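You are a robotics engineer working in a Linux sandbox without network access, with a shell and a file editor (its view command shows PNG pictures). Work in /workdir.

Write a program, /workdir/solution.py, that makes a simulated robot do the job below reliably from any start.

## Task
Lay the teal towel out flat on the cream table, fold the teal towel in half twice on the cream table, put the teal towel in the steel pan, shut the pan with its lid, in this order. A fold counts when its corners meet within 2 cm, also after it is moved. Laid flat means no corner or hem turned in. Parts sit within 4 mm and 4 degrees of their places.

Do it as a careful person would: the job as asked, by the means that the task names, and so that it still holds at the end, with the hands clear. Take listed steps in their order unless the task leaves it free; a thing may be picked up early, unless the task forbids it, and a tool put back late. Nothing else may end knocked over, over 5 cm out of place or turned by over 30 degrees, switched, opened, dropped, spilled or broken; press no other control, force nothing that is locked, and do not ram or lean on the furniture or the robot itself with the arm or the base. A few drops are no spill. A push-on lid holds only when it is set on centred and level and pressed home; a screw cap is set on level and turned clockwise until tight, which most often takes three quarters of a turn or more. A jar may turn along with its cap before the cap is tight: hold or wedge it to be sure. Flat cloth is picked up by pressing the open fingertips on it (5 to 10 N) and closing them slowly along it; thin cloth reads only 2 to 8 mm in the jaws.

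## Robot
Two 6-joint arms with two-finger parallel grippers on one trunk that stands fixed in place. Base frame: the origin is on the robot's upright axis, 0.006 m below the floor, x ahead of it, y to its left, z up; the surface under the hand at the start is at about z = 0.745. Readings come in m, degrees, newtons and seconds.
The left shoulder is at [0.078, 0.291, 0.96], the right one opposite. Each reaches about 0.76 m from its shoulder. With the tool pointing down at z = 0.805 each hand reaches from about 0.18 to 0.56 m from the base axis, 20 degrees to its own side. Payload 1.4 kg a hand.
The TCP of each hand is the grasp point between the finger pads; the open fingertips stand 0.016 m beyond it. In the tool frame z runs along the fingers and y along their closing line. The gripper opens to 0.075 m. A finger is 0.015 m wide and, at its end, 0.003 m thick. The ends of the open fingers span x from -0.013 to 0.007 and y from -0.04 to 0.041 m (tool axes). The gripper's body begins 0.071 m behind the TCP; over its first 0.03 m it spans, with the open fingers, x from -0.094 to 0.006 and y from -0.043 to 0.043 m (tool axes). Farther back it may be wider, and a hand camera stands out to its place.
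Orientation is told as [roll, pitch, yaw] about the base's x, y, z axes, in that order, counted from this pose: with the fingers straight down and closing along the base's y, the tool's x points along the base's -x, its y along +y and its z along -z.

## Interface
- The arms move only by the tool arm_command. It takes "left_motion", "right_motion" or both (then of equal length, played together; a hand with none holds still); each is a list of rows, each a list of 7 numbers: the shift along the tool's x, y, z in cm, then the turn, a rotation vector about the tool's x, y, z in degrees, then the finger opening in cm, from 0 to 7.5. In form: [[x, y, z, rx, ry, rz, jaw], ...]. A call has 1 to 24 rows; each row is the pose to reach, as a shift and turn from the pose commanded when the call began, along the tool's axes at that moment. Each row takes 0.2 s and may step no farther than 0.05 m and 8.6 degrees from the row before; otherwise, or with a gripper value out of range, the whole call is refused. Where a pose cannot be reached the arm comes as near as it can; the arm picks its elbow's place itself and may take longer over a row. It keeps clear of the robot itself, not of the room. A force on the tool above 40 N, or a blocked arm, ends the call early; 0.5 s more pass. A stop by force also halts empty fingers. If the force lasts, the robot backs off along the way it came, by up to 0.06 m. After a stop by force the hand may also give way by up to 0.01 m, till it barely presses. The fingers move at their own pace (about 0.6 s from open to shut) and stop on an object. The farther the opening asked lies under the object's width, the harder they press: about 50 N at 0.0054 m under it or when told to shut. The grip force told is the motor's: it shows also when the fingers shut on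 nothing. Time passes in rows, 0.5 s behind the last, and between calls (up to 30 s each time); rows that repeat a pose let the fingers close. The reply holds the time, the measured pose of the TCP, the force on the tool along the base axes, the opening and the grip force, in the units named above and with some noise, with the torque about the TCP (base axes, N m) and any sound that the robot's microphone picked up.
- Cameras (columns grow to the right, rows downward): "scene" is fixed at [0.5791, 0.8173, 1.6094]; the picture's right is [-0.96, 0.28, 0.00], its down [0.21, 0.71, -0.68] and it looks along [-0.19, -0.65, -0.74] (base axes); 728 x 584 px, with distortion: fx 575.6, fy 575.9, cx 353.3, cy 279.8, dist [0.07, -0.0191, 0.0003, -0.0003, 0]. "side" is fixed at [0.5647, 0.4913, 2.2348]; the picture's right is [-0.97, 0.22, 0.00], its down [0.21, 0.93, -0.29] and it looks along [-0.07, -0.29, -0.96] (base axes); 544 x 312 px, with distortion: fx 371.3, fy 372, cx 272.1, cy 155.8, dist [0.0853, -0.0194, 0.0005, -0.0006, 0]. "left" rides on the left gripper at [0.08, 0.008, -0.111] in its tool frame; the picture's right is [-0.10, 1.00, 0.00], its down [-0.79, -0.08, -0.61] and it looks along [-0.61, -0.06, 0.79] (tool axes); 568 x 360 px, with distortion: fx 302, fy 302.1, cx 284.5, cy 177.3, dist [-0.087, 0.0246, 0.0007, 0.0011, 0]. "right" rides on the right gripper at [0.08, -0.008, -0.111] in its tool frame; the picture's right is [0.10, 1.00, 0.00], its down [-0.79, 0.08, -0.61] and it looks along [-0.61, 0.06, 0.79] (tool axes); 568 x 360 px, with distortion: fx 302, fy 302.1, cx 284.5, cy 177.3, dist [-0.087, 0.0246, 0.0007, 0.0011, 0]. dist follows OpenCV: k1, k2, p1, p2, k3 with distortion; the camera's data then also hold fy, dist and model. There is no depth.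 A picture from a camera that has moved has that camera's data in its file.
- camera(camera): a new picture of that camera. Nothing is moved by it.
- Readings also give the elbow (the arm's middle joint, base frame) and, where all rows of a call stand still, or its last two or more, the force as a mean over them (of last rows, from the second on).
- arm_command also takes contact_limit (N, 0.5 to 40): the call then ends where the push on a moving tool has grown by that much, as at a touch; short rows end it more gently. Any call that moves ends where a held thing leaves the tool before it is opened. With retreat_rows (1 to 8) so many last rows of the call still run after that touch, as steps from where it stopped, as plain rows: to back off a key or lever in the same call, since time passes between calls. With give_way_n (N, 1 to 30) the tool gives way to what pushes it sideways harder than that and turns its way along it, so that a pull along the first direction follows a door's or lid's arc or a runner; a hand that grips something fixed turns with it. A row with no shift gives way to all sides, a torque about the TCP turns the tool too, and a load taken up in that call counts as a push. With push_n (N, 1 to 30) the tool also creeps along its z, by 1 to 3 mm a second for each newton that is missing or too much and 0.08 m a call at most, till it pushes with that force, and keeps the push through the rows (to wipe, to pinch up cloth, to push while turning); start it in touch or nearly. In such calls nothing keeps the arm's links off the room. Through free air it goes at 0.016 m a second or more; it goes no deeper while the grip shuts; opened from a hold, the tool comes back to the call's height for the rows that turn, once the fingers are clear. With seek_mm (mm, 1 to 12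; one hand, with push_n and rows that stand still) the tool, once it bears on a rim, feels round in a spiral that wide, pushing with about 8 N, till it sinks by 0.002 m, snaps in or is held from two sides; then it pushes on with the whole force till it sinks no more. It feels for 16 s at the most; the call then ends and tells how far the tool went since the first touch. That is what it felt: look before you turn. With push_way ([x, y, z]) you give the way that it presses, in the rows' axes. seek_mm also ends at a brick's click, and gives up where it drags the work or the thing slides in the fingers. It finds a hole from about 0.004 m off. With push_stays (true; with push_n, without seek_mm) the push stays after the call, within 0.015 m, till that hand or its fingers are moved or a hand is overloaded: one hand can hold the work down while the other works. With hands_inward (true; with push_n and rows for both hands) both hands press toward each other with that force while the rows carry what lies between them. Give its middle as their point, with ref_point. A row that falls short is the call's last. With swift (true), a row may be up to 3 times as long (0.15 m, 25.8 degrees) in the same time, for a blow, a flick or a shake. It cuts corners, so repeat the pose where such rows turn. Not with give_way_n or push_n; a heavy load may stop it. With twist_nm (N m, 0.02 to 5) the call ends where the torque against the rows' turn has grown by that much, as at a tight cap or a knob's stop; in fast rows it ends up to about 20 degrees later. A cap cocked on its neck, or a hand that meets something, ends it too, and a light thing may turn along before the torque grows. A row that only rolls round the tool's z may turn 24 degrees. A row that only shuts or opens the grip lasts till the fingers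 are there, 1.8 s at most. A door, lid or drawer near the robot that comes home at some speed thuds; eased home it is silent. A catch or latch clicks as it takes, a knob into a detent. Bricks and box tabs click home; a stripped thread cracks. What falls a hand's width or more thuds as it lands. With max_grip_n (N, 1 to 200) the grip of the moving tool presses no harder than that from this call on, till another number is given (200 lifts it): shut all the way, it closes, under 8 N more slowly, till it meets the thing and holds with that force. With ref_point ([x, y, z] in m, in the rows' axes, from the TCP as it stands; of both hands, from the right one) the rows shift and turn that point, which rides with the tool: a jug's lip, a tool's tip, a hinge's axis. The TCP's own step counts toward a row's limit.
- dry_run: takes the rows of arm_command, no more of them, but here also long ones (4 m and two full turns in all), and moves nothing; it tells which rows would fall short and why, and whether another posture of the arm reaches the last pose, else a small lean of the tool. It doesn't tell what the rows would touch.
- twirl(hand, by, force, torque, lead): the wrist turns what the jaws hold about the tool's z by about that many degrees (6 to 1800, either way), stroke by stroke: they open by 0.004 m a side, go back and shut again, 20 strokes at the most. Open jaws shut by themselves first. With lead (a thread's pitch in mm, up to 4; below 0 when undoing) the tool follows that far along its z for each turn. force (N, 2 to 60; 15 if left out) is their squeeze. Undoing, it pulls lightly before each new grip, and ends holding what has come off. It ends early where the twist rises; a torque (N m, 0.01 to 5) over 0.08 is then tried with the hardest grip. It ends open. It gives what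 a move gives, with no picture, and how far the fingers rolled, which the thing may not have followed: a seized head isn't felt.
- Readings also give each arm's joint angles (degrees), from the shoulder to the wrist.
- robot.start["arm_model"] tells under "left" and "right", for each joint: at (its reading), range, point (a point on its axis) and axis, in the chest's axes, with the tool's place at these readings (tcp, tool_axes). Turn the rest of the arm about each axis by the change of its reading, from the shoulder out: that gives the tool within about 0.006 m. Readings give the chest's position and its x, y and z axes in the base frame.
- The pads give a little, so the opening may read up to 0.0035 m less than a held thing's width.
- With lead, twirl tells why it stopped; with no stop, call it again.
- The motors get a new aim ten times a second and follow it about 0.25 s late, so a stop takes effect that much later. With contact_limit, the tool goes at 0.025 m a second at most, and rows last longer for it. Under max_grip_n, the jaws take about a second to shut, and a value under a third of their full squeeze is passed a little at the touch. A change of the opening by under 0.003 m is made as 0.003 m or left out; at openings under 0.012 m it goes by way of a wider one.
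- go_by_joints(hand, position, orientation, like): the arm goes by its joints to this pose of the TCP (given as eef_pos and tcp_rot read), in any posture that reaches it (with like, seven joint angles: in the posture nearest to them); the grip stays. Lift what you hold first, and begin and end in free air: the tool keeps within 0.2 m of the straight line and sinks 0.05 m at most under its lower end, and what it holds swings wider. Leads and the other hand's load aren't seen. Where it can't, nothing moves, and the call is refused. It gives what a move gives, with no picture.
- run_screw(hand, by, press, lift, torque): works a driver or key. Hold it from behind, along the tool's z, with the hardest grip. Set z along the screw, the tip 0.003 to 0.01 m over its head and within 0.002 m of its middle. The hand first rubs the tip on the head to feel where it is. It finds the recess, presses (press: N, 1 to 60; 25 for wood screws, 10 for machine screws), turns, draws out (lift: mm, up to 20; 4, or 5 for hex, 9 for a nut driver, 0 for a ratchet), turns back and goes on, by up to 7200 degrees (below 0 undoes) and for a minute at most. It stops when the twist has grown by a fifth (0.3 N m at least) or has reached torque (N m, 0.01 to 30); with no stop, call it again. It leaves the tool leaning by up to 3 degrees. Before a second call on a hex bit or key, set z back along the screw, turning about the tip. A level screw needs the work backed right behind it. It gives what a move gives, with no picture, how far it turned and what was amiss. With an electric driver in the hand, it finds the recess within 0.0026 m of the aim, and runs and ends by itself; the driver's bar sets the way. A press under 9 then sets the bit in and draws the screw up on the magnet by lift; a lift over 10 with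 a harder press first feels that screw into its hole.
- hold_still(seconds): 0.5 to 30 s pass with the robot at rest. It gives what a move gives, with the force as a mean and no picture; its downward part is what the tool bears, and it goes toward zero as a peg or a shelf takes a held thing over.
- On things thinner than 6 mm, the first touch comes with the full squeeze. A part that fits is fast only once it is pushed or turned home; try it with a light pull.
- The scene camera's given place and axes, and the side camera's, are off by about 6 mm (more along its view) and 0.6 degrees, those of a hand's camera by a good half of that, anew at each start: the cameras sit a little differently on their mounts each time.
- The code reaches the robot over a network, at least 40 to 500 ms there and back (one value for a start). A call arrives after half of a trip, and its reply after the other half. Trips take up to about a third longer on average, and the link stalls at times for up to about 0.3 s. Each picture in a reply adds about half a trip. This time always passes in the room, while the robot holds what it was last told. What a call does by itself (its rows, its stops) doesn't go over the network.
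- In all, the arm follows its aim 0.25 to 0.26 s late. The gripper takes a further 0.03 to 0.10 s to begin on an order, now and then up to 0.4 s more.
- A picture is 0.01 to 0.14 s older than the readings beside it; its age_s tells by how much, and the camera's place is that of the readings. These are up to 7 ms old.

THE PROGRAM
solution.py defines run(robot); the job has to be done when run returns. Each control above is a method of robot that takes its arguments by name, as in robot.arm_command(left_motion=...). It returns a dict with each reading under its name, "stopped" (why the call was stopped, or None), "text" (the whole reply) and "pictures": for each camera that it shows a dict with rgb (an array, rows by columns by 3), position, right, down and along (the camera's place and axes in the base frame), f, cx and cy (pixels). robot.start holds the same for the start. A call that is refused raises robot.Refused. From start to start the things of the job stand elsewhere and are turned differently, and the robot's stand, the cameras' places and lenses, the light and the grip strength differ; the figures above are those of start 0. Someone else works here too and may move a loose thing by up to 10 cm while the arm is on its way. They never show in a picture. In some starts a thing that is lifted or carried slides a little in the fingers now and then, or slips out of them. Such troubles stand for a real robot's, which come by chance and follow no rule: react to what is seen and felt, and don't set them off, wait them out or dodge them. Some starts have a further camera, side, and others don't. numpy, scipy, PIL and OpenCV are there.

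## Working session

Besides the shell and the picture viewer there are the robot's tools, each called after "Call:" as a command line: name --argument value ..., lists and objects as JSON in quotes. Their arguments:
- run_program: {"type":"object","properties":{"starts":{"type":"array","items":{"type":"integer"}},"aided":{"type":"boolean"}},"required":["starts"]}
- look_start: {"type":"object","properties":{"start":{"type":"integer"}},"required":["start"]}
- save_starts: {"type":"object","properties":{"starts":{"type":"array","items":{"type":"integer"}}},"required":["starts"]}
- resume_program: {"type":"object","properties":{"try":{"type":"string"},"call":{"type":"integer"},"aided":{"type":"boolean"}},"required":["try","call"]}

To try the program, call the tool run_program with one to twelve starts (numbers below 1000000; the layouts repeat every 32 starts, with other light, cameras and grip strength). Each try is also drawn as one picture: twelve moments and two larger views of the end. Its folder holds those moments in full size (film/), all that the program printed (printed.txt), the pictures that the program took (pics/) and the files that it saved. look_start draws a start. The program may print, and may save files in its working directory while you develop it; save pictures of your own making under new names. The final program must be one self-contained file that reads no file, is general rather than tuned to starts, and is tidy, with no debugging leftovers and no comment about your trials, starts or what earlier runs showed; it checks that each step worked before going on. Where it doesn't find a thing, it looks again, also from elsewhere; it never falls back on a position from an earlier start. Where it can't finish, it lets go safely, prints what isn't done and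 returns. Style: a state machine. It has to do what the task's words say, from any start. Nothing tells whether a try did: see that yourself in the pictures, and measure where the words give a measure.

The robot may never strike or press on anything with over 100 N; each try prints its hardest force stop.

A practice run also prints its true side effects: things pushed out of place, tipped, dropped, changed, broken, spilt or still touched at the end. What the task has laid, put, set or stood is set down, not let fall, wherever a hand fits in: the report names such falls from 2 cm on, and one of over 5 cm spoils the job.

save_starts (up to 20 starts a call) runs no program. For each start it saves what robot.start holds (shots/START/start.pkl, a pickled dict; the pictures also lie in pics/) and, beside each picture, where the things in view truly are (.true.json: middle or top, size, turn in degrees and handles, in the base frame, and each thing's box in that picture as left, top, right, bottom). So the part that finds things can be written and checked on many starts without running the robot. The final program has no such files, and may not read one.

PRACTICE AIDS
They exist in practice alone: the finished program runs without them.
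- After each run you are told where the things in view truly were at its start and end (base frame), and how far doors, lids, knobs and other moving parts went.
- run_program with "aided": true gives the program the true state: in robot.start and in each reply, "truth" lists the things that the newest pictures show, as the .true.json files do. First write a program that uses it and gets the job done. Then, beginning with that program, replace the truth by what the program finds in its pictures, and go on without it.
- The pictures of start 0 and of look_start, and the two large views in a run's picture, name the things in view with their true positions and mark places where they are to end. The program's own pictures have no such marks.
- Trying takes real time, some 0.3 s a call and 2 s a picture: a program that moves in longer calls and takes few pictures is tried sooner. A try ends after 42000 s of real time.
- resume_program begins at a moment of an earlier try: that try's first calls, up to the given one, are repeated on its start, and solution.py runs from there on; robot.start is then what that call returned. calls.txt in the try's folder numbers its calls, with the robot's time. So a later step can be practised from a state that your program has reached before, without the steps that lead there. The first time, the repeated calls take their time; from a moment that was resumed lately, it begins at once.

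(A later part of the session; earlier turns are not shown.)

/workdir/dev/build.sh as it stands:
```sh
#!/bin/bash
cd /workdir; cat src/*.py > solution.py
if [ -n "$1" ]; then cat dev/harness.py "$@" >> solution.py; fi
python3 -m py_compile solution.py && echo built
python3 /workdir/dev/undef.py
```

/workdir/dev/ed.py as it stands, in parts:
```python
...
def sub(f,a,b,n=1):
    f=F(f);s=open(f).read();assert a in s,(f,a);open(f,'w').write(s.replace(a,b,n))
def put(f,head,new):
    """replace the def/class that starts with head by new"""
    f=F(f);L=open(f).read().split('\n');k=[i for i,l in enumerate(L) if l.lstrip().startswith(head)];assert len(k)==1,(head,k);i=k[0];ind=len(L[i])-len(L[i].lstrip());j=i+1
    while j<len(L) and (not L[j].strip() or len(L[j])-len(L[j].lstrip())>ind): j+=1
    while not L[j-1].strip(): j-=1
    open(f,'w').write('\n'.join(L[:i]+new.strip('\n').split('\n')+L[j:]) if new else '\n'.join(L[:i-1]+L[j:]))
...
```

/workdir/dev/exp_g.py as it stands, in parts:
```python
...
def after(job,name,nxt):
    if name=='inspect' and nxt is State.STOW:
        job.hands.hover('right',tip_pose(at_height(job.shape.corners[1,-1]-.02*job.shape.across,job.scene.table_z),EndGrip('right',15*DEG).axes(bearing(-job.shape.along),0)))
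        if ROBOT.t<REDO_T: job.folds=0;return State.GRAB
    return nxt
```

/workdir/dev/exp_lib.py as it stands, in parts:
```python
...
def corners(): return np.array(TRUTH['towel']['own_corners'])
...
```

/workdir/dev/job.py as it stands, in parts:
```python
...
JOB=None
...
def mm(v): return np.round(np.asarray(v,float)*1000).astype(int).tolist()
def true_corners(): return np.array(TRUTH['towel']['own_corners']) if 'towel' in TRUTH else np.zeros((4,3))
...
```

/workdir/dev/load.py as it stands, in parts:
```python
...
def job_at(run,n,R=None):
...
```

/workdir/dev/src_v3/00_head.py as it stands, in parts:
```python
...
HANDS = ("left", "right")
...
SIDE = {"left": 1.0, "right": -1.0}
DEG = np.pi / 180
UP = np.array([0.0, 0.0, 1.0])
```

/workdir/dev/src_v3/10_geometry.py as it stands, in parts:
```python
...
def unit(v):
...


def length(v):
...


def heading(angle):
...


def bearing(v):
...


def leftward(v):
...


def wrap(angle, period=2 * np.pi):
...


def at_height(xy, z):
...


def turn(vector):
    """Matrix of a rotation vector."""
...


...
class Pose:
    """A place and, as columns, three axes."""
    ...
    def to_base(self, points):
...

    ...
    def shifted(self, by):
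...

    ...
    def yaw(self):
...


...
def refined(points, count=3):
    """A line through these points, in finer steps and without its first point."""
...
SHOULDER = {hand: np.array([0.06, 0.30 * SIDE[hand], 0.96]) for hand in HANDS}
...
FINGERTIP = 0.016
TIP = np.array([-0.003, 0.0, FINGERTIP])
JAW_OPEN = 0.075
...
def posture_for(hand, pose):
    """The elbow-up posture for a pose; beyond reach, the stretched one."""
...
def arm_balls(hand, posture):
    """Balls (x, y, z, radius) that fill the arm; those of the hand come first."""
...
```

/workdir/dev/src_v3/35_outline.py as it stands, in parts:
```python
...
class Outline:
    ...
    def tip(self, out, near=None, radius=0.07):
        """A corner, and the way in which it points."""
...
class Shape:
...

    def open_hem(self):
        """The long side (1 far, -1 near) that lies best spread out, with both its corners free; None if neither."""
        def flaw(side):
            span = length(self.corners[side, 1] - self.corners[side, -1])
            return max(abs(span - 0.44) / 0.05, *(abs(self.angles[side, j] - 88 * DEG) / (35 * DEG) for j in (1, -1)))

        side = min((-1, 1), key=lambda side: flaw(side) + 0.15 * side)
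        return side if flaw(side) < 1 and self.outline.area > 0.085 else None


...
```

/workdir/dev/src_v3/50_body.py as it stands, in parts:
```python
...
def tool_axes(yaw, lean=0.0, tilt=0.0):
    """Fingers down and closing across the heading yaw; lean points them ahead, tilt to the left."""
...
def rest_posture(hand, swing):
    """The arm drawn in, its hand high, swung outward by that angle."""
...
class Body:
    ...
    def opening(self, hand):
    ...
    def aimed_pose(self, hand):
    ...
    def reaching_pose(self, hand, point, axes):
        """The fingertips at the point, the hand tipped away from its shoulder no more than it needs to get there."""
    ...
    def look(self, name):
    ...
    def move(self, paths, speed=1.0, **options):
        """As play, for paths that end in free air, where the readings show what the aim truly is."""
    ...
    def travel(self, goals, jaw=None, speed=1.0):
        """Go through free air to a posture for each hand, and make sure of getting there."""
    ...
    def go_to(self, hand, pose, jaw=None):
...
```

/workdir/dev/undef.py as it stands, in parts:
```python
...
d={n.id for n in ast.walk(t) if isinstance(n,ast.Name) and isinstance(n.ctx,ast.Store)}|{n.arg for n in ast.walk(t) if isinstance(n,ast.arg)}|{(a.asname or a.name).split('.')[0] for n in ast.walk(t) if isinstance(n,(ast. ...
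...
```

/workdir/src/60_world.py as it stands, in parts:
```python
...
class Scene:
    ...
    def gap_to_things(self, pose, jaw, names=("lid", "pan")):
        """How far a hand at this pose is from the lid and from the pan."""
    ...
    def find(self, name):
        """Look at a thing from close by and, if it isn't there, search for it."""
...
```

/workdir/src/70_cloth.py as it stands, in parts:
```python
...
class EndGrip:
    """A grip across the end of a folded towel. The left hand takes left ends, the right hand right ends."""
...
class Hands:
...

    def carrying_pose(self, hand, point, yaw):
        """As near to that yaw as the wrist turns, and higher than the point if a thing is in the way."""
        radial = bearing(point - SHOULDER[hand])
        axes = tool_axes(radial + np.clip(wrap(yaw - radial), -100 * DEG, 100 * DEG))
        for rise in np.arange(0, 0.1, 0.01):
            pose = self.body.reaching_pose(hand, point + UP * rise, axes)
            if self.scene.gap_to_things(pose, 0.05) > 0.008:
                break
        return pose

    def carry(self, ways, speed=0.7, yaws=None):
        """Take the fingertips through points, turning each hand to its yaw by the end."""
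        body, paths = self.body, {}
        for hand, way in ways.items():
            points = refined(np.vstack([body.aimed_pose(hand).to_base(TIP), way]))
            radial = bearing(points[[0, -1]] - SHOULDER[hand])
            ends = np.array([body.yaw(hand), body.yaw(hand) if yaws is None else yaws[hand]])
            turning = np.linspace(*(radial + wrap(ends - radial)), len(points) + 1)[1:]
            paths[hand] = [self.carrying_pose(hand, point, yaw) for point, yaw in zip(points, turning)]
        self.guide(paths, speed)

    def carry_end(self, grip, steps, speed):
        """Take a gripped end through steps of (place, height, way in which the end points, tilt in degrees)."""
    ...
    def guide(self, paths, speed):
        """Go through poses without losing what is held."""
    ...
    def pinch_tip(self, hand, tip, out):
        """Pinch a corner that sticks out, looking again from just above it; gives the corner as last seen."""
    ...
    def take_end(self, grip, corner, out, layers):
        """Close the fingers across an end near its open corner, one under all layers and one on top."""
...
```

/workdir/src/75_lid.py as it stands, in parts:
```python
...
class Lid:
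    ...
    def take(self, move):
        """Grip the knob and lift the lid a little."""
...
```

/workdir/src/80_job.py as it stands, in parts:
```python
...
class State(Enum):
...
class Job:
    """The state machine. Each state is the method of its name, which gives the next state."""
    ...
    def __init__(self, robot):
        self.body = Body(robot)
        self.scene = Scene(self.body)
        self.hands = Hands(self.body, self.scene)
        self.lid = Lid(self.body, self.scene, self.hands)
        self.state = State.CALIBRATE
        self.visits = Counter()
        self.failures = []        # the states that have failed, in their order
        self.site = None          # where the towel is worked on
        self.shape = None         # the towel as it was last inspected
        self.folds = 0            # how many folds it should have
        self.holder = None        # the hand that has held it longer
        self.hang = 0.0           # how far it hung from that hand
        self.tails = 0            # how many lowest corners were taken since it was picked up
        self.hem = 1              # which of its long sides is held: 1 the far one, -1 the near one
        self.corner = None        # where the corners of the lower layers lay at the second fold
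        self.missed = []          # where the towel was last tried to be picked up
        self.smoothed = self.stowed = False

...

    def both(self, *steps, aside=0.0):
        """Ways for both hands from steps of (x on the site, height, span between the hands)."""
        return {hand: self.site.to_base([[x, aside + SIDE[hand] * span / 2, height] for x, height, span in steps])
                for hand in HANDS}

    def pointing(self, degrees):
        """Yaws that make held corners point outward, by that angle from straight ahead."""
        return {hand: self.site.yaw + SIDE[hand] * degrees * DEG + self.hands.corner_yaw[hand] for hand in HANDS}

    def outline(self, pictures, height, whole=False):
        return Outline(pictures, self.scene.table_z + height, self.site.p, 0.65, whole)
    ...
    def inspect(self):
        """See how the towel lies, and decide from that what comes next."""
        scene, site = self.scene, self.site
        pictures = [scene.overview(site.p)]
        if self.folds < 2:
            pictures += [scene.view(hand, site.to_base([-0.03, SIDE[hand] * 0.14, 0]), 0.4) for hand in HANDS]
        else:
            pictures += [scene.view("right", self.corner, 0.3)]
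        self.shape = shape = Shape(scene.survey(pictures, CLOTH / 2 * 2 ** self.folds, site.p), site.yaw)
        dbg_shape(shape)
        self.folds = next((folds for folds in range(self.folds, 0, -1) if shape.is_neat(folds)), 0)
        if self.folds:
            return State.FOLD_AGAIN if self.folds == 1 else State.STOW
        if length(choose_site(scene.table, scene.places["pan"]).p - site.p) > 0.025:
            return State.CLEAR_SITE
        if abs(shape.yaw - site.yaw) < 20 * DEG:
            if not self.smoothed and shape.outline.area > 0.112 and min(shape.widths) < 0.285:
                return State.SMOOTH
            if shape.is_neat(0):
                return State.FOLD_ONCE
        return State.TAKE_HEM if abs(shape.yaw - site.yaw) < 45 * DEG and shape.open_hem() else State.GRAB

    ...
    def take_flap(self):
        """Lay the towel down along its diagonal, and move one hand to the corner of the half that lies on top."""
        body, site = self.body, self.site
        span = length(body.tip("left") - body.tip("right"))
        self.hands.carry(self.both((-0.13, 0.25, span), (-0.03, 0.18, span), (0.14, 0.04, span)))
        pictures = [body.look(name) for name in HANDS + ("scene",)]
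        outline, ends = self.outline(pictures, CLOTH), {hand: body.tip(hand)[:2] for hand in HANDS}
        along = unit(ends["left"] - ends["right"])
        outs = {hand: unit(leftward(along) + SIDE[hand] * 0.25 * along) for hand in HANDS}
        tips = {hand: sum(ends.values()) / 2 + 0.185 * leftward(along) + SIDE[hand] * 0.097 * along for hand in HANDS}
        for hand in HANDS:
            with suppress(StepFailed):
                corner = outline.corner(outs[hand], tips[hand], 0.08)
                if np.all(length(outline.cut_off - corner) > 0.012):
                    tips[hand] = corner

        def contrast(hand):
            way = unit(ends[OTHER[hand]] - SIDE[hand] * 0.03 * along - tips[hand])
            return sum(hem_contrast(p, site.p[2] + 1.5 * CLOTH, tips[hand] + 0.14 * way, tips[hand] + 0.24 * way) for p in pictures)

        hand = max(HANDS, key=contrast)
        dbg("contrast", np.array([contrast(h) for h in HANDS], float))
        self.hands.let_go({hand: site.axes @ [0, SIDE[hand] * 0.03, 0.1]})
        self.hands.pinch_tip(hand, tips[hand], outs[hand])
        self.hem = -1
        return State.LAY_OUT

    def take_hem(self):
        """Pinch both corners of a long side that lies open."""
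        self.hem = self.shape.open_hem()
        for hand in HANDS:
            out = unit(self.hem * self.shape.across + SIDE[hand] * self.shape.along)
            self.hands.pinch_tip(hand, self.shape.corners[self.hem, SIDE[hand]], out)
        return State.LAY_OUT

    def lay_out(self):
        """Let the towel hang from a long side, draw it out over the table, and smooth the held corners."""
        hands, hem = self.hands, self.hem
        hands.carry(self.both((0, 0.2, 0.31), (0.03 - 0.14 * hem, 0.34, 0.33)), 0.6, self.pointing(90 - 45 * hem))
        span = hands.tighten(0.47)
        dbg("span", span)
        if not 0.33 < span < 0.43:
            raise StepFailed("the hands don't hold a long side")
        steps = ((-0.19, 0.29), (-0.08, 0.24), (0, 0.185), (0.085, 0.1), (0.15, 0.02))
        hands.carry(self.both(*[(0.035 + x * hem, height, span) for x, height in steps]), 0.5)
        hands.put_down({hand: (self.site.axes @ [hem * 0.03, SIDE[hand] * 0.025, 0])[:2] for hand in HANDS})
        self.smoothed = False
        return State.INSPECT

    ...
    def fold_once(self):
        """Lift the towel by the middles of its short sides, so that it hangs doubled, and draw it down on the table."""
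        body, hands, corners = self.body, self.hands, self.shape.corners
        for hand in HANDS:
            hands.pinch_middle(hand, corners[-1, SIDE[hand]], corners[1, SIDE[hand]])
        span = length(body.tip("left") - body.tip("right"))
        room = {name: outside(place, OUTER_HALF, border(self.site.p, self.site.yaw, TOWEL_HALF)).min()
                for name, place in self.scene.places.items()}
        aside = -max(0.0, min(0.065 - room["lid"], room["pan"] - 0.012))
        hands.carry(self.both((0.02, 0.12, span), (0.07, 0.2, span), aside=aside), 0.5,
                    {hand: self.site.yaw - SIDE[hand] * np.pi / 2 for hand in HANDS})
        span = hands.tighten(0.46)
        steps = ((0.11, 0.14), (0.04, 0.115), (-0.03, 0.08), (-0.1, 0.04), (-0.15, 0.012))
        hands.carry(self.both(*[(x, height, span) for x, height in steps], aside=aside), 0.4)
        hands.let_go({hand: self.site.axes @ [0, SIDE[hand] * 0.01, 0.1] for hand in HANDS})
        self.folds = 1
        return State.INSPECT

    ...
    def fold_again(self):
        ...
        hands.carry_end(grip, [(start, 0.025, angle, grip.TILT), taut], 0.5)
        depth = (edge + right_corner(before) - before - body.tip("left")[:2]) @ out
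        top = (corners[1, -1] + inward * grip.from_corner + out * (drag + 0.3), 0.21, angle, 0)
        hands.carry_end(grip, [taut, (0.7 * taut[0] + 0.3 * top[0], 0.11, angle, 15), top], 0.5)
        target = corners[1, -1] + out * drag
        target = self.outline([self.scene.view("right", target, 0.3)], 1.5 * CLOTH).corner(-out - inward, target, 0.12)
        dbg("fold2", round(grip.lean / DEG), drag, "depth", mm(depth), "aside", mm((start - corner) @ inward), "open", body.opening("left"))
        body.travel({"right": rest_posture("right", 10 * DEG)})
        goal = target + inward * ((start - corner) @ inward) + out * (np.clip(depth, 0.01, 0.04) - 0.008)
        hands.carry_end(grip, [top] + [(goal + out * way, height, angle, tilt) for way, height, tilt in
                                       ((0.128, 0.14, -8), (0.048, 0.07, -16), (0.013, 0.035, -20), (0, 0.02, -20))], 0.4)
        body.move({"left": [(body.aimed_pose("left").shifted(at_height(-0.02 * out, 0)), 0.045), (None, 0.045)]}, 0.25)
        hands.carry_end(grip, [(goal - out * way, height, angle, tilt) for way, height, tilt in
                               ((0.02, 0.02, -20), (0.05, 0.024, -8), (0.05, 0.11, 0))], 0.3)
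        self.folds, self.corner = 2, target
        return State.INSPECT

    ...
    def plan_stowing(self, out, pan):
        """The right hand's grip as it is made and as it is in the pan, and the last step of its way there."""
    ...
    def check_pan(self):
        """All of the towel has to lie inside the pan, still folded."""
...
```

```bash
cd /workdir && grep -n -A6 "^def refined" src/10_geometry.py && python3 - <<'E'
exec(open('/workdir/dev/ed.py').read())
put(70,'def carrying_pose','''
    def carrying_pose(self, hand, point, yaw, tip_over):
        """As near to that yaw as the wrist turns, and higher than the point if a thing is in the way."""
        radial = bearing(point - SHOULDER[hand])
        axes = turn(tip_over) @ tool_axes(radial + np.clip(wrap(yaw - radial), -100 * DEG, 100 * DEG))
        for rise in np.arange(0, 0.1, 0.01):
            pose = self.body.reaching_pose(hand, point + UP * rise, axes)
            if self.scene.gap_to_things(pose, 0.05) > 0.008:
                break
        return pose
''')
put(70,'def carry(','''
    def carry(self, ways, speed=0.7, yaws=None, tipping=None):
        """Take the fingertips through points, turning each hand to its yaw by the end.

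        The hands are upright, unless tipping gives a rotation vector for each point.
        """
        body, paths = self.body, {}
        for hand, way in ways.items():
            points = refined(np.vstack([body.aimed_pose(hand).to_base(TIP), way]))
            tips = np.zeros_like(points) if tipping is None else refined(np.vstack([np.zeros(3), tipping]))
            radial = bearing(points[[0, -1]] - SHOULDER[hand])
            ends = np.array([body.yaw(hand), body.yaw(hand) if yaws is None else yaws[hand]])
            turning = np.linspace(*(radial + wrap(ends - radial)), len(points) + 1)[1:]
            paths[hand] = [self.carrying_pose(hand, *step) for step in zip(points, turning, tips)]
        self.guide(paths, speed)
''')
sub(80,'''        steps = ((0.11, 0.14), (0.04, 0.115), (-0.03, 0.08), (-0.1, 0.04), (-0.15, 0.012))
        hands.carry(self.both(*[(x, height, span) for x, height in steps], aside=aside), 0.4)
''','''        # While the hems land, the fingers point ahead; else the upper layer, on the inside of the bend, comes out longer.
        steps = np.array([(0.13, 0.17, 80), (0.12, 0.14, 80), (0.05, 0.115, 80), (-0.02, 0.085, 55), (-0.1, 0.04, 15), (-0.15, 0.012, 0)])
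        hands.carry(self.both(*[(x, height, span) for x, height, _ in steps], aside=aside), 0.4,
                    tipping=np.outer(steps[:, 2] * DEG, -self.site.axes[:, 1]))
''')
sub(80,"0.01, 0.04) - 0.008)","0.01, 0.04) - 0.012)")
sub(80,'''        steps = ((-0.19, 0.29), (-0.08, 0.24), (0, 0.185), (0.085, 0.1), (0.15, 0.02))
''','''        steps = ((-0.21, 0.3), (-0.2, 0.26), (-0.12, 0.23), (-0.02, 0.185), (0.075, 0.1), (0.15, 0.02))
''')
put(80,'def both','''
    def both(self, *steps, aside=0.0):
        """Ways for both hands from steps of (x on the site, height, span between the hands), no farther than they reach."""
        def places(x, height, span):
            pair = {hand: self.site.to_base([x, aside + SIDE[hand] * span / 2, height]) for hand in HANDS}
            too_far = x > -0.1 and any(length(pair[hand] - SHOULDER[hand]) > 0.71 for hand in HANDS)
            return places(x - 0.01, height, span) if too_far else pair

        return {hand: np.array([places(*step)[hand] for step in steps]) for hand in HANDS}
''')
put(35,'def open_hem','''
    def open_hem(self, tried):
        """The long side (1 far, -1 near) that lies best spread out, with both its corners free; None if neither.

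        A side counts as worse for each time that it has been tried.
        """
        def flaw(side):
            span = length(self.corners[side, 1] - self.corners[side, -1])
            return max(abs(span - 0.44) / 0.05, *(abs(self.angles[side, j] - 92 * DEG) / (36 * DEG) for j in (1, -1)))

        sides = [side for side in (-1, 1) if flaw(side) < 1 and tried.count(side) < 3 and self.outline.area > 0.085]
        return min(sides, key=lambda side: flaw(side) + 0.4 * tried.count(side), default=None)
''')
sub(80,"        self.hem = 1              # which of its long sides is held: 1 the far one, -1 the near one\n",
       "        self.hems = []            # the long sides by which it has been laid out: 1 the far one, -1 the near one\n")
sub(80,"and shape.open_hem() else","and shape.open_hem(self.hems) else")
sub(80,"        self.hem = -1\n","        self.hems = [-1]\n")
put(80,'def take_hem','''
    def take_hem(self):
        """Pinch both corners of a long side that lies open."""
        hem = self.shape.open_hem(self.hems)
        self.hems.append(hem)
        for hand in HANDS:
            out = unit(hem * self.shape.across + SIDE[hand] * self.shape.along)
            self.hands.pinch_tip(hand, self.shape.corners[hem, SIDE[hand]], out)
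        return State.LAY_OUT
''')
sub(80,"hands, hem = self.hands, self.hem\n","hands, hem = self.hands, self.hems[-1]\n")
E
cat > dev/exp_b.py <<'E'
MAX_T=1700
Job.MOST_VISITS=100
_rng=np.random.default_rng()
def _rel(w,o=None):
    c=true_corners()-UP*JOB.scene.table_z;c=c[JOB.order];d=c[:,:2]-c[1:3,:2].mean(0)
    return np.c_[d@leftward(w),-d@w,c[:,2]],length(d[:,None]-d).max()
def close_look(self,corner,out,pitch):
    mount=self.body.calibration.mount('right');sight=unit(np.array([0.008,0,FINGERTIP])-mount.p)
    axes=tool_axes(bearing(-out),(pitch-30)*DEG);pose=Pose(at_height(corner,self.scene.table_z+.012)-axes@(mount.p+.225*sight),axes)
    with suppress(StepFailed): self.body.go_to('right',pose,JAW_OPEN)
    return self.body.look('right')
def cycle(self,X,corner,out,real):
    body,hands=self.body,self.hands;z=self.scene.table_z
    Job.STOWING_GRIP=X['fc'];self.shape.corners[1,-1]=corner;pan=self.scene.places['pan']
    EndGrip.DEPTH=X['depth']
    try:
        take,grip,(spot,height,angle,tilt)=self.plan_stowing(out,pan)
        before=_rel(out);corner,edge=hands.take_end(take,corner,out,4)
    finally: EndGrip.DEPTH=.032
    start,first=body.tip('right')[:2],bearing(out)
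    if not real:
        grip=EndGrip('right',take.lean+X['lean']*DEG,X['fc']);angle=self.home_angle;height,tilt=.013,15
        spot=self.home-leftward(heading(angle))*X['fc']-.032*heading(angle)
    way=heading(angle);left=leftward(way);lat=X['lat']
    middle=spot-way*.07;over=(middle-.05*way,.28,angle,0)
    hands.carry_end(take,[(start,.025,first,grip.TILT),(start-.01*out,.12,first,22),(start,.27,first,12),over],.5)
    body.look('right');hang=_rel(way);op=body.opening('right')
    steps=[over,(middle-.125*way,.2,angle,0),(middle-.065*way,.15,angle,0),(spot-.055*way+left*lat,.08,angle,tilt/2)]
    if lat: steps+=[(spot-.012*way+left*lat,height+.02,angle,tilt)]
    hands.carry_end(grip,steps+[(spot,height,angle,tilt)],.5);down=_rel(way)
    pose=body.aimed_pose('right')
    rel=((-.008,0,.007),(-.008,0,.007),(.012,0,.01),(.04,0,.06)) if not X['comb'] else ((-.012,0,.004),(-.012,0,.004),(-.006,X['fc'],.004),(.012,X['fc']+.008,.01),(.03,X['fc'],.06))
    body.move({'right':[(pose.shifted(at_height(a*way+s*left,u)),.04) for a,s,u in rel]},.25)
    hands.carry({'right':[body.tip('right')+UP*.05]})
    corner=spot+left*X['fc']+.025*way
    close_look(self,corner,way,30);after=_rel(way)
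    import json
    print('CYCLE',json.dumps(dict(X,n=ROBOT.n,real=real,op=round(op*1000,1),take=round(take.lean/DEG),put=round(grip.lean/DEG),angle=angle,corner=corner.tolist(),**{k:[mm(v[0]),mm(v[1])] for k,v in dict(before=before,hang=hang,down=down,after=after).items()})))
    return corner,way,after[1]
def _stow(self):
    out=-self.shape.along;corner=self.shape.corners[1,-1];self.order=np.argsort(self.z4)
    self.body.travel({'left':rest_posture('left',30*DEG)})
    close_look(self,corner,out,55);close_look(self,corner,out,30);print('CLOSE',ROBOT.n,*corner,bearing(out))
    self.home,self.home_angle=corner,bearing(out);bad=0
    for k in range(5):
        real=k==4 or bad>1
        X=dict(fc=float(_rng.choice([.032,.044,.056])),depth=float(_rng.choice([.032,.045])),lat=0 if real else float(_rng.choice([0,.025])),comb=0 if real else int(_rng.integers(2)),lean=0 if real else int(_rng.choice([0,15])))
        if real: self.scene.find('pan')
        corner,out,gap=cycle(self,X,corner,out,real);bad=bad+1 if gap>.026 else 0
        if real: break
        if gap>.06: self.folds=0;return State.INSPECT
    self.check_pan();self.stowed=False;self.folds=0
    return State.INSPECT
Job.stow=_stow
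E
dev/build.sh dev/exp_b.py dev/job.py; cat > dev/t37.py <<'E'
exec(open('/workdir/dev/load.py').read())
for run,n in (('046_start20',166),('046_start19',446),('046_start11',329),('046_start9',296),('046_start25',218)):
    job,R=job_at(run,n);steps=np.array([(0.13, 0.17, 80), (0.12, 0.14, 80), (0.05, 0.115, 80), (-0.02, 0.085, 55), (-0.1, 0.04, 15), (-0.15, 0.012, 0)])
    W=job.both(*[(x,h,.42) for x,h,_ in steps])
    for h in HANDS:
        o=[]
        for p,s in zip(W[h],steps):
            try:
                P=job.hands.carrying_pose(h,p,job.site.yaw-SIDE[h]*np.pi/2,-s[2]*DEG*job.site.axes[:,1]);b=arm_balls(h,posture_for(h,P))
                o.append(f'{np.arccos(-P.axes[2,2])/DEG:.0f}/{(b[:,2]-b[:,3]).min()*1000-job.site.p[2]*1000:.0f}{(posture_for(h,P)/DEG).round().astype(int)[[0,2,4,5]].tolist()}')
            except StepFailed: o.append('X')
        print(run[9:],h[0],*o)
E
python3 dev/t37.py
```

```text
93:def refined(points, count=3):
94-    """A line through these points, in finer steps and without its first point."""
95-    return np.vstack([np.linspace(a, b, count + 1)[1:] for a, b in zip(points, points[1:])])
96-
97-
98-def border(centre, angle, half):
99-    """Points all round a rectangle."""
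built
undefined set() set() unused set()
20 l 80/115[11, 143, -11, 90] 77/91[11, 144, -11, 90] 71/79[14, 158, -14, 89] 49/83[17, 162, -14, 94] 15/44[15, 148, -4, 94] 0/17[15, 145, 0, 90]
20 r 80/114[46, 107, -45, -80] 80/84[47, 108, -46, -79] 80/59[54, 120, -53, -76] 55/74[59, 120, -45, -46] 15/44[56, 105, -12, -34] 0/17[57, 103, 0, -33]
19 l 80/114[-4, 136, 3, 89] 80/84[-4, 138, 4, 89] 74/70[-4, 153, 4, 88] 55/74[-5, 162, 4, 87] 15/44[-5, 145, 1, 85] 0/17[-5, 142, 0, 85]
19 r 80/114[35, 116, -35, -83] 80/84[36, 117, -35, -83] 80/59[43, 130, -42, -81] 55/74[48, 134, -37, -58] 15/44[45, 119, -11, -46] 0/17[45, 117, 0, -45]
11 l 80/114[-26, 135, 26, 85] 80/84[-27, 137, 26, 85] 77/64[-33, 151, 32, 82] 55/74[-38, 155, 31, 66] 15/44[-35, 139, 9, 56] 0/17[-36, 137, 0, 54]
11 r 80/114[20, 139, -19, -86] 80/84[20, 141, -20, -86] 77/64[26, 156, -25, -84] 55/74[30, 161, -24, -72] 15/44[28, 144, -7, -63] 0/17[28, 142, 0, -62]
9 l 80/114[-47, 105, 46, 80] 80/84[-48, 106, 47, 79] 80/59[-55, 118, 54, 76] 55/74[-60, 117, 45, 45] 15/44[-57, 103, 13, 34] 0/17[-58, 101, 0, 32]
9 r 80/116[-13, 142, 12, -90] 77/92[-13, 143, 13, -89] 68/86[-17, 157, 16, -88] 49/83[-20, 161, 16, -94] 15/44[-18, 147, 4, -94] 0/17[-18, 144, 0, -90]
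25 l 80/128[34, 127, -33, 80] 80/98[35, 129, -34, 79] 80/77[42, 142, -41, 78] 55/82[47, 142, -37, 95] 15/45[43, 124, -10, 98] 0/17[43, 121, 0, 93]
25 r 80/114[57, 61, -55, -75] 80/84[57, 63, -56, -75] 80/59[64, 78, -62, -70] 55/74[68, 70, -49, -35] 15/44[66, 48, -14, -25] 0/17[66, 44, 0, -24]
```

```bash
cd /workdir && cat dev/exp_b.py && wc -l src/*.py && cat dev/job.py && cat dev/build.sh
```

```text
MAX_T=1700
Job.MOST_VISITS=100
_rng=np.random.default_rng()
def _rel(w,o=None):
    c=true_corners()-UP*JOB.scene.table_z;c=c[JOB.order];d=c[:,:2]-c[1:3,:2].mean(0)
    return np.c_[d@leftward(w),-d@w,c[:,2]],length(d[:,None]-d).max()
def close_look(self,corner,out,pitch):
    mount=self.body.calibration.mount('right');sight=unit(np.array([0.008,0,FINGERTIP])-mount.p)
    axes=tool_axes(bearing(-out),(pitch-30)*DEG);pose=Pose(at_height(corner,self.scene.table_z+.012)-axes@(mount.p+.225*sight),axes)
    with suppress(StepFailed): self.body.go_to('right',pose,JAW_OPEN)
    return self.body.look('right')
def cycle(self,X,corner,out,real):
    body,hands=self.body,self.hands;z=self.scene.table_z
    Job.STOWING_GRIP=X['fc'];self.shape.corners[1,-1]=corner;pan=self.scene.places['pan']
    EndGrip.DEPTH=X['depth']
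    try:
        take,grip,(spot,height,angle,tilt)=self.plan_stowing(out,pan)
        before=_rel(out);corner,edge=hands.take_end(take,corner,out,4)
    finally: EndGrip.DEPTH=.032
    start,first=body.tip('right')[:2],bearing(out)
    if not real:
        grip=EndGrip('right',take.lean+X['lean']*DEG,X['fc']);angle=self.home_angle;height,tilt=.013,15
        spot=self.home-leftward(heading(angle))*X['fc']-.032*heading(angle)
    way=heading(angle);left=leftward(way);lat=X['lat']
    middle=spot-way*.07;over=(middle-.05*way,.28,angle,0)
    hands.carry_end(take,[(start,.025,first,grip.TILT),(start-.01*out,.12,first,22),(start,.27,first,12),over],.5)
    body.look('right');hang=_rel(way);op=body.opening('right')
    steps=[over,(middle-.125*way,.2,angle,0),(middle-.065*way,.15,angle,0),(spot-.055*way+left*lat,.08,angle,tilt/2)]
    if lat: steps+=[(spot-.012*way+left*lat,height+.02,angle,tilt)]
    hands.carry_end(grip,steps+[(spot,height,angle,tilt)],.5);down=_rel(way)
    pose=body.aimed_pose('right')
    rel=((-.008,0,.007),(-.008,0,.007),(.012,0,.01),(.04,0,.06)) if not X['comb'] else ((-.012,0,.004),(-.012,0,.004),(-.006,X['fc'],.004),(.012,X['fc']+.008,.01),(.03,X['fc'],.06))
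    body.move({'right':[(pose.shifted(at_height(a*way+s*left,u)),.04) for a,s,u in rel]},.25)
    hands.carry({'right':[body.tip('right')+UP*.05]})
    corner=spot+left*X['fc']+.025*way
    close_look(self,corner,way,30);after=_rel(way)
    import json
    print('CYCLE',json.dumps(dict(X,n=ROBOT.n,real=real,op=round(op*1000,1),take=round(take.lean/DEG),put=round(grip.lean/DEG),angle=angle,corner=corner.tolist(),**{k:[mm(v[0]),mm(v[1])] for k,v in dict(before=before,hang=hang,down=down,after=after).items()})))
    return corner,way,after[1]
def _stow(self):
    out=-self.shape.along;corner=self.shape.corners[1,-1];self.order=np.argsort(self.z4)
    self.body.travel({'left':rest_posture('left',30*DEG)})
    close_look(self,corner,out,55);close_look(self,corner,out,30);print('CLOSE',ROBOT.n,*corner,bearing(out))
    self.home,self.home_angle=corner,bearing(out);bad=0
    for k in range(5):
        real=k==4 or bad>1
        X=dict(fc=float(_rng.choice([.032,.044,.056])),depth=float(_rng.choice([.032,.045])),lat=0 if real else float(_rng.choice([0,.025])),comb=0 if real else int(_rng.integers(2)),lean=0 if real else int(_rng.choice([0,15])))
        if real: self.scene.find('pan')
        corner,out,gap=cycle(self,X,corner,out,real);bad=bad+1 if gap>.026 else 0
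        if real: break
        if gap>.06: self.folds=0;return State.INSPECT
    self.check_pan();self.stowed=False;self.folds=0
    return State.INSPECT
Job.stow=_stow
    24 src/00_head.py
   198 src/10_geometry.py
    94 src/20_camera.py
   208 src/30_rigid.py
    62 src/32_table.py
   111 src/35_outline.py
    90 src/40_calibration.py
   235 src/50_body.py
   190 src/60_world.py
   219 src/70_cloth.py
   257 src/75_lid.py
   488 src/80_job.py
  2176 total

# ======== job harness
import io as _io
JOB=None
def dbg(*a): print('    ',ROBOT.n,*[np.round(x,4).tolist() if isinstance(x,(np.ndarray,float)) else x for x in a])
def mm(v): return np.round(np.asarray(v,float)*1000).astype(int).tolist()
def true_corners(): return np.array(TRUTH['towel']['own_corners']) if 'towel' in TRUTH else np.zeros((4,3))
def truth_line():
    if 'towel' not in TRUTH: return ''
    c=true_corners()-UP*JOB.scene.table_z;d=length(c[:,None,:2]-c[None,:,:2])
    if d.max()<.08: JOB.z4=c[:,2];k=np.argsort(c[:,2]);return f"GAP {d.max()*1000:.0f} {mm(c[k]-np.r_[c[:,:2].mean(0),0])} at {mm(c[:,:2].mean(0))}"
    if max(d[1,2],d[0,3])<.06: return f"gaps {mm((c[1]-c[2])*np.sign(c[1,2]-c[2,2]))} {mm((c[0]-c[3])*np.sign(c[0,2]-c[3,2]))} at {mm(c[[1,0]])}"
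    return f"open {TRUTH['towel']['lies_open']} {mm(c)}"
def err(name,place):
    if name not in TRUTH: return f"{name} {mm(place.p)} {place.yaw/DEG:.1f}"
    T=TRUTH[name];c=np.array(T.get('centre') or T['top']);h={'lid':.02,'pan':.03,'table':0}[name]
    return f"{name} err {mm(place.to_base([0,0,h])-c)} {wrap(place.yaw/DEG-T['yaw']-90*(name=='table'),180):.1f}"
def dbg_lid(tag,place,share,guess): dbg(tag,err('lid',place),f"tilt {np.arccos(min(1,place.axes[2,2]))/DEG:.1f}/{TRUTH.get('lid',{}).get('tilt')} share {share:.2f} z {mm(place.p[2]-JOB.scene.table_z)} guess",err('lid',guess))
def dbg_shape(s): dbg('shape',mm(s.centre),f'yaw {s.yaw/DEG:.0f} area {s.outline.area:.3f}','size',mm(s.size),'w',mm(s.widths),'l',mm(s.lengths),'ang',[round(a/DEG) for a in s.angles.values()],'rag',mm(s.raggedness),'|',truth_line())
def dbg_end(tag,angle):
    if 'towel' not in TRUTH: return dbg(tag,JOB.body.opening('right'))
    ROBOT.camera(camera='right');c=true_corners()-UP*JOB.scene.table_z
    if tag=='up': JOB.order=np.argsort(JOB.z4)
    c=c[getattr(JOB,'order',np.arange(4))];w=heading(angle);d=c[:,:2]-c[:,:2].mean(0)
    dbg(tag,f"o{JOB.body.opening('right')*1000:.1f} GAP {length(d[:,None]-d).max()*1000:.0f}",mm(np.c_[d@leftward(w),-d@w,c[:,2]]))
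def dbg_final():
    if 'lid' in TRUTH: L,P=TRUTH['lid'],TRUTH['pan'];dbg('LID',mm(np.array(L['centre'])-P['centre']),wrap(L['yaw']-P['yaw'],180),'tilt',L['tilt'],truth_line())
class _P(_pk.Pickler):
    def persistent_id(s,o):
        if o is ROBOT: return 'ROBOT'
        if isinstance(o,type) and globals().get(o.__name__) is o and o.__module__==Job.__module__: return o.__name__
class _U(_pk.Unpickler):
    def persistent_load(s,k): return globals()[k]
def snapshot(job):
    import zlib
    for p in job.body.lenses.values(): p.rgb=p.hidden=None
    f=_io.BytesIO();o=job.shape and job.shape.outline
    if o: keep=o.grid,o.mask;o.grid=o.mask=None
    _P(f).dump(job)
    if o: o.grid,o.mask=keep
    with open('snaps.pkl','ab') as g: _pk.dump((ROBOT.n,zlib.compress(f.getvalue())),g)
def _wrap(name):
    fn=getattr(Job,name)
    def go(self):
        if name in globals().get('STOP_AT',()) or ROBOT.t>globals().get('MAX_T',1500): print(ROBOT.n,'stop at',name);snapshot(self);return State.DONE
        snapshot(self);print(ROBOT.n,f't{ROBOT.t:.0f}',name.upper(),[round(self.body.opening(h)*1000,1) for h in HANDS if self.body.jaw[h]<.002] or '')
        try: nxt=fn(self)
        except StepFailed as e:
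            print('   FAILED at',ROBOT.n,' < '.join(f'{f.name}:{f.lineno}' for f in _tb.extract_tb(e.__traceback__)[:0:-1]));raise
        if 'after' in globals(): nxt=after(self,name,nxt)
        if name=='calibrate': dbg(*[err(n,p) for n,p in self.scene.places.items()],err('table',self.scene.table))
        if name=='clear_site': dbg('site',mm(self.site.p[:2]),round(self.site.yaw/DEG),'lid gap',mm(outside(self.site,TOWEL_HALF,border(self.scene.places['lid'].p,self.scene.places['lid'].yaw,OUTER_HALF)).min()))
        if name in('grab','take_tail','take_flap','take_hem') and 'towel' in TRUTH:
            ROBOT.camera(camera='scene');dbg('held',*[(h[0],int(length(true_corners()-self.body.tip(h)).argmin()),mm(length(true_corners()-self.body.tip(h)).min())) for h in HANDS if self.body.holds(h)])
        return nxt
    setattr(Job,name,go)
_loc=Scene.locate
def _locate(self,name,pictures):
    old=self.places[name];ok=_loc(self,name,pictures);share=refine_place(pictures,name,self.places[name],(2,))[1];moved=length(old.p-self.places[name].p)
    if not ok or share<.7 or moved>.008 or pictures[0].name!='scene': dbg('locate',pictures[0].name,ok,f'{share:.2f} moved',mm(moved),err(name,self.places[name]))
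    return ok
Scene.locate=_locate
@logged
def run(robot):
    global JOB
    for s in State:
        if hasattr(Job,s.name.lower()): _wrap(s.name.lower())
    if 'SNAP' in globals():
        import zlib
        JOB=_U(_io.BytesIO(zlib.decompress(SNAP))).load();JOB.body.wait(.5)
        if 'tweak' in globals(): tweak(JOB)
    else: JOB=Job(robot)
    JOB.run()

def dbg_rel(tag,v,seat):
    if 'lid' not in TRUTH: return dbg(tag,v)
    ROBOT.camera(camera='right');L,P=TRUTH['lid'],TRUTH['pan'];d=np.array(L['centre'])-P['centre']
    dbg(tag,v,f"{mm(d@seat.axes)} {wrap(L['yaw']-P['yaw'],180):.0f} t{L['tilt']}")
#!/bin/bash
cd /workdir; cat src/*.py > solution.py
if [ -n "$1" ]; then cat dev/harness.py "$@" >> solution.py; fi
python3 -m py_compile solution.py && echo built
python3 /workdir/dev/undef.py
```

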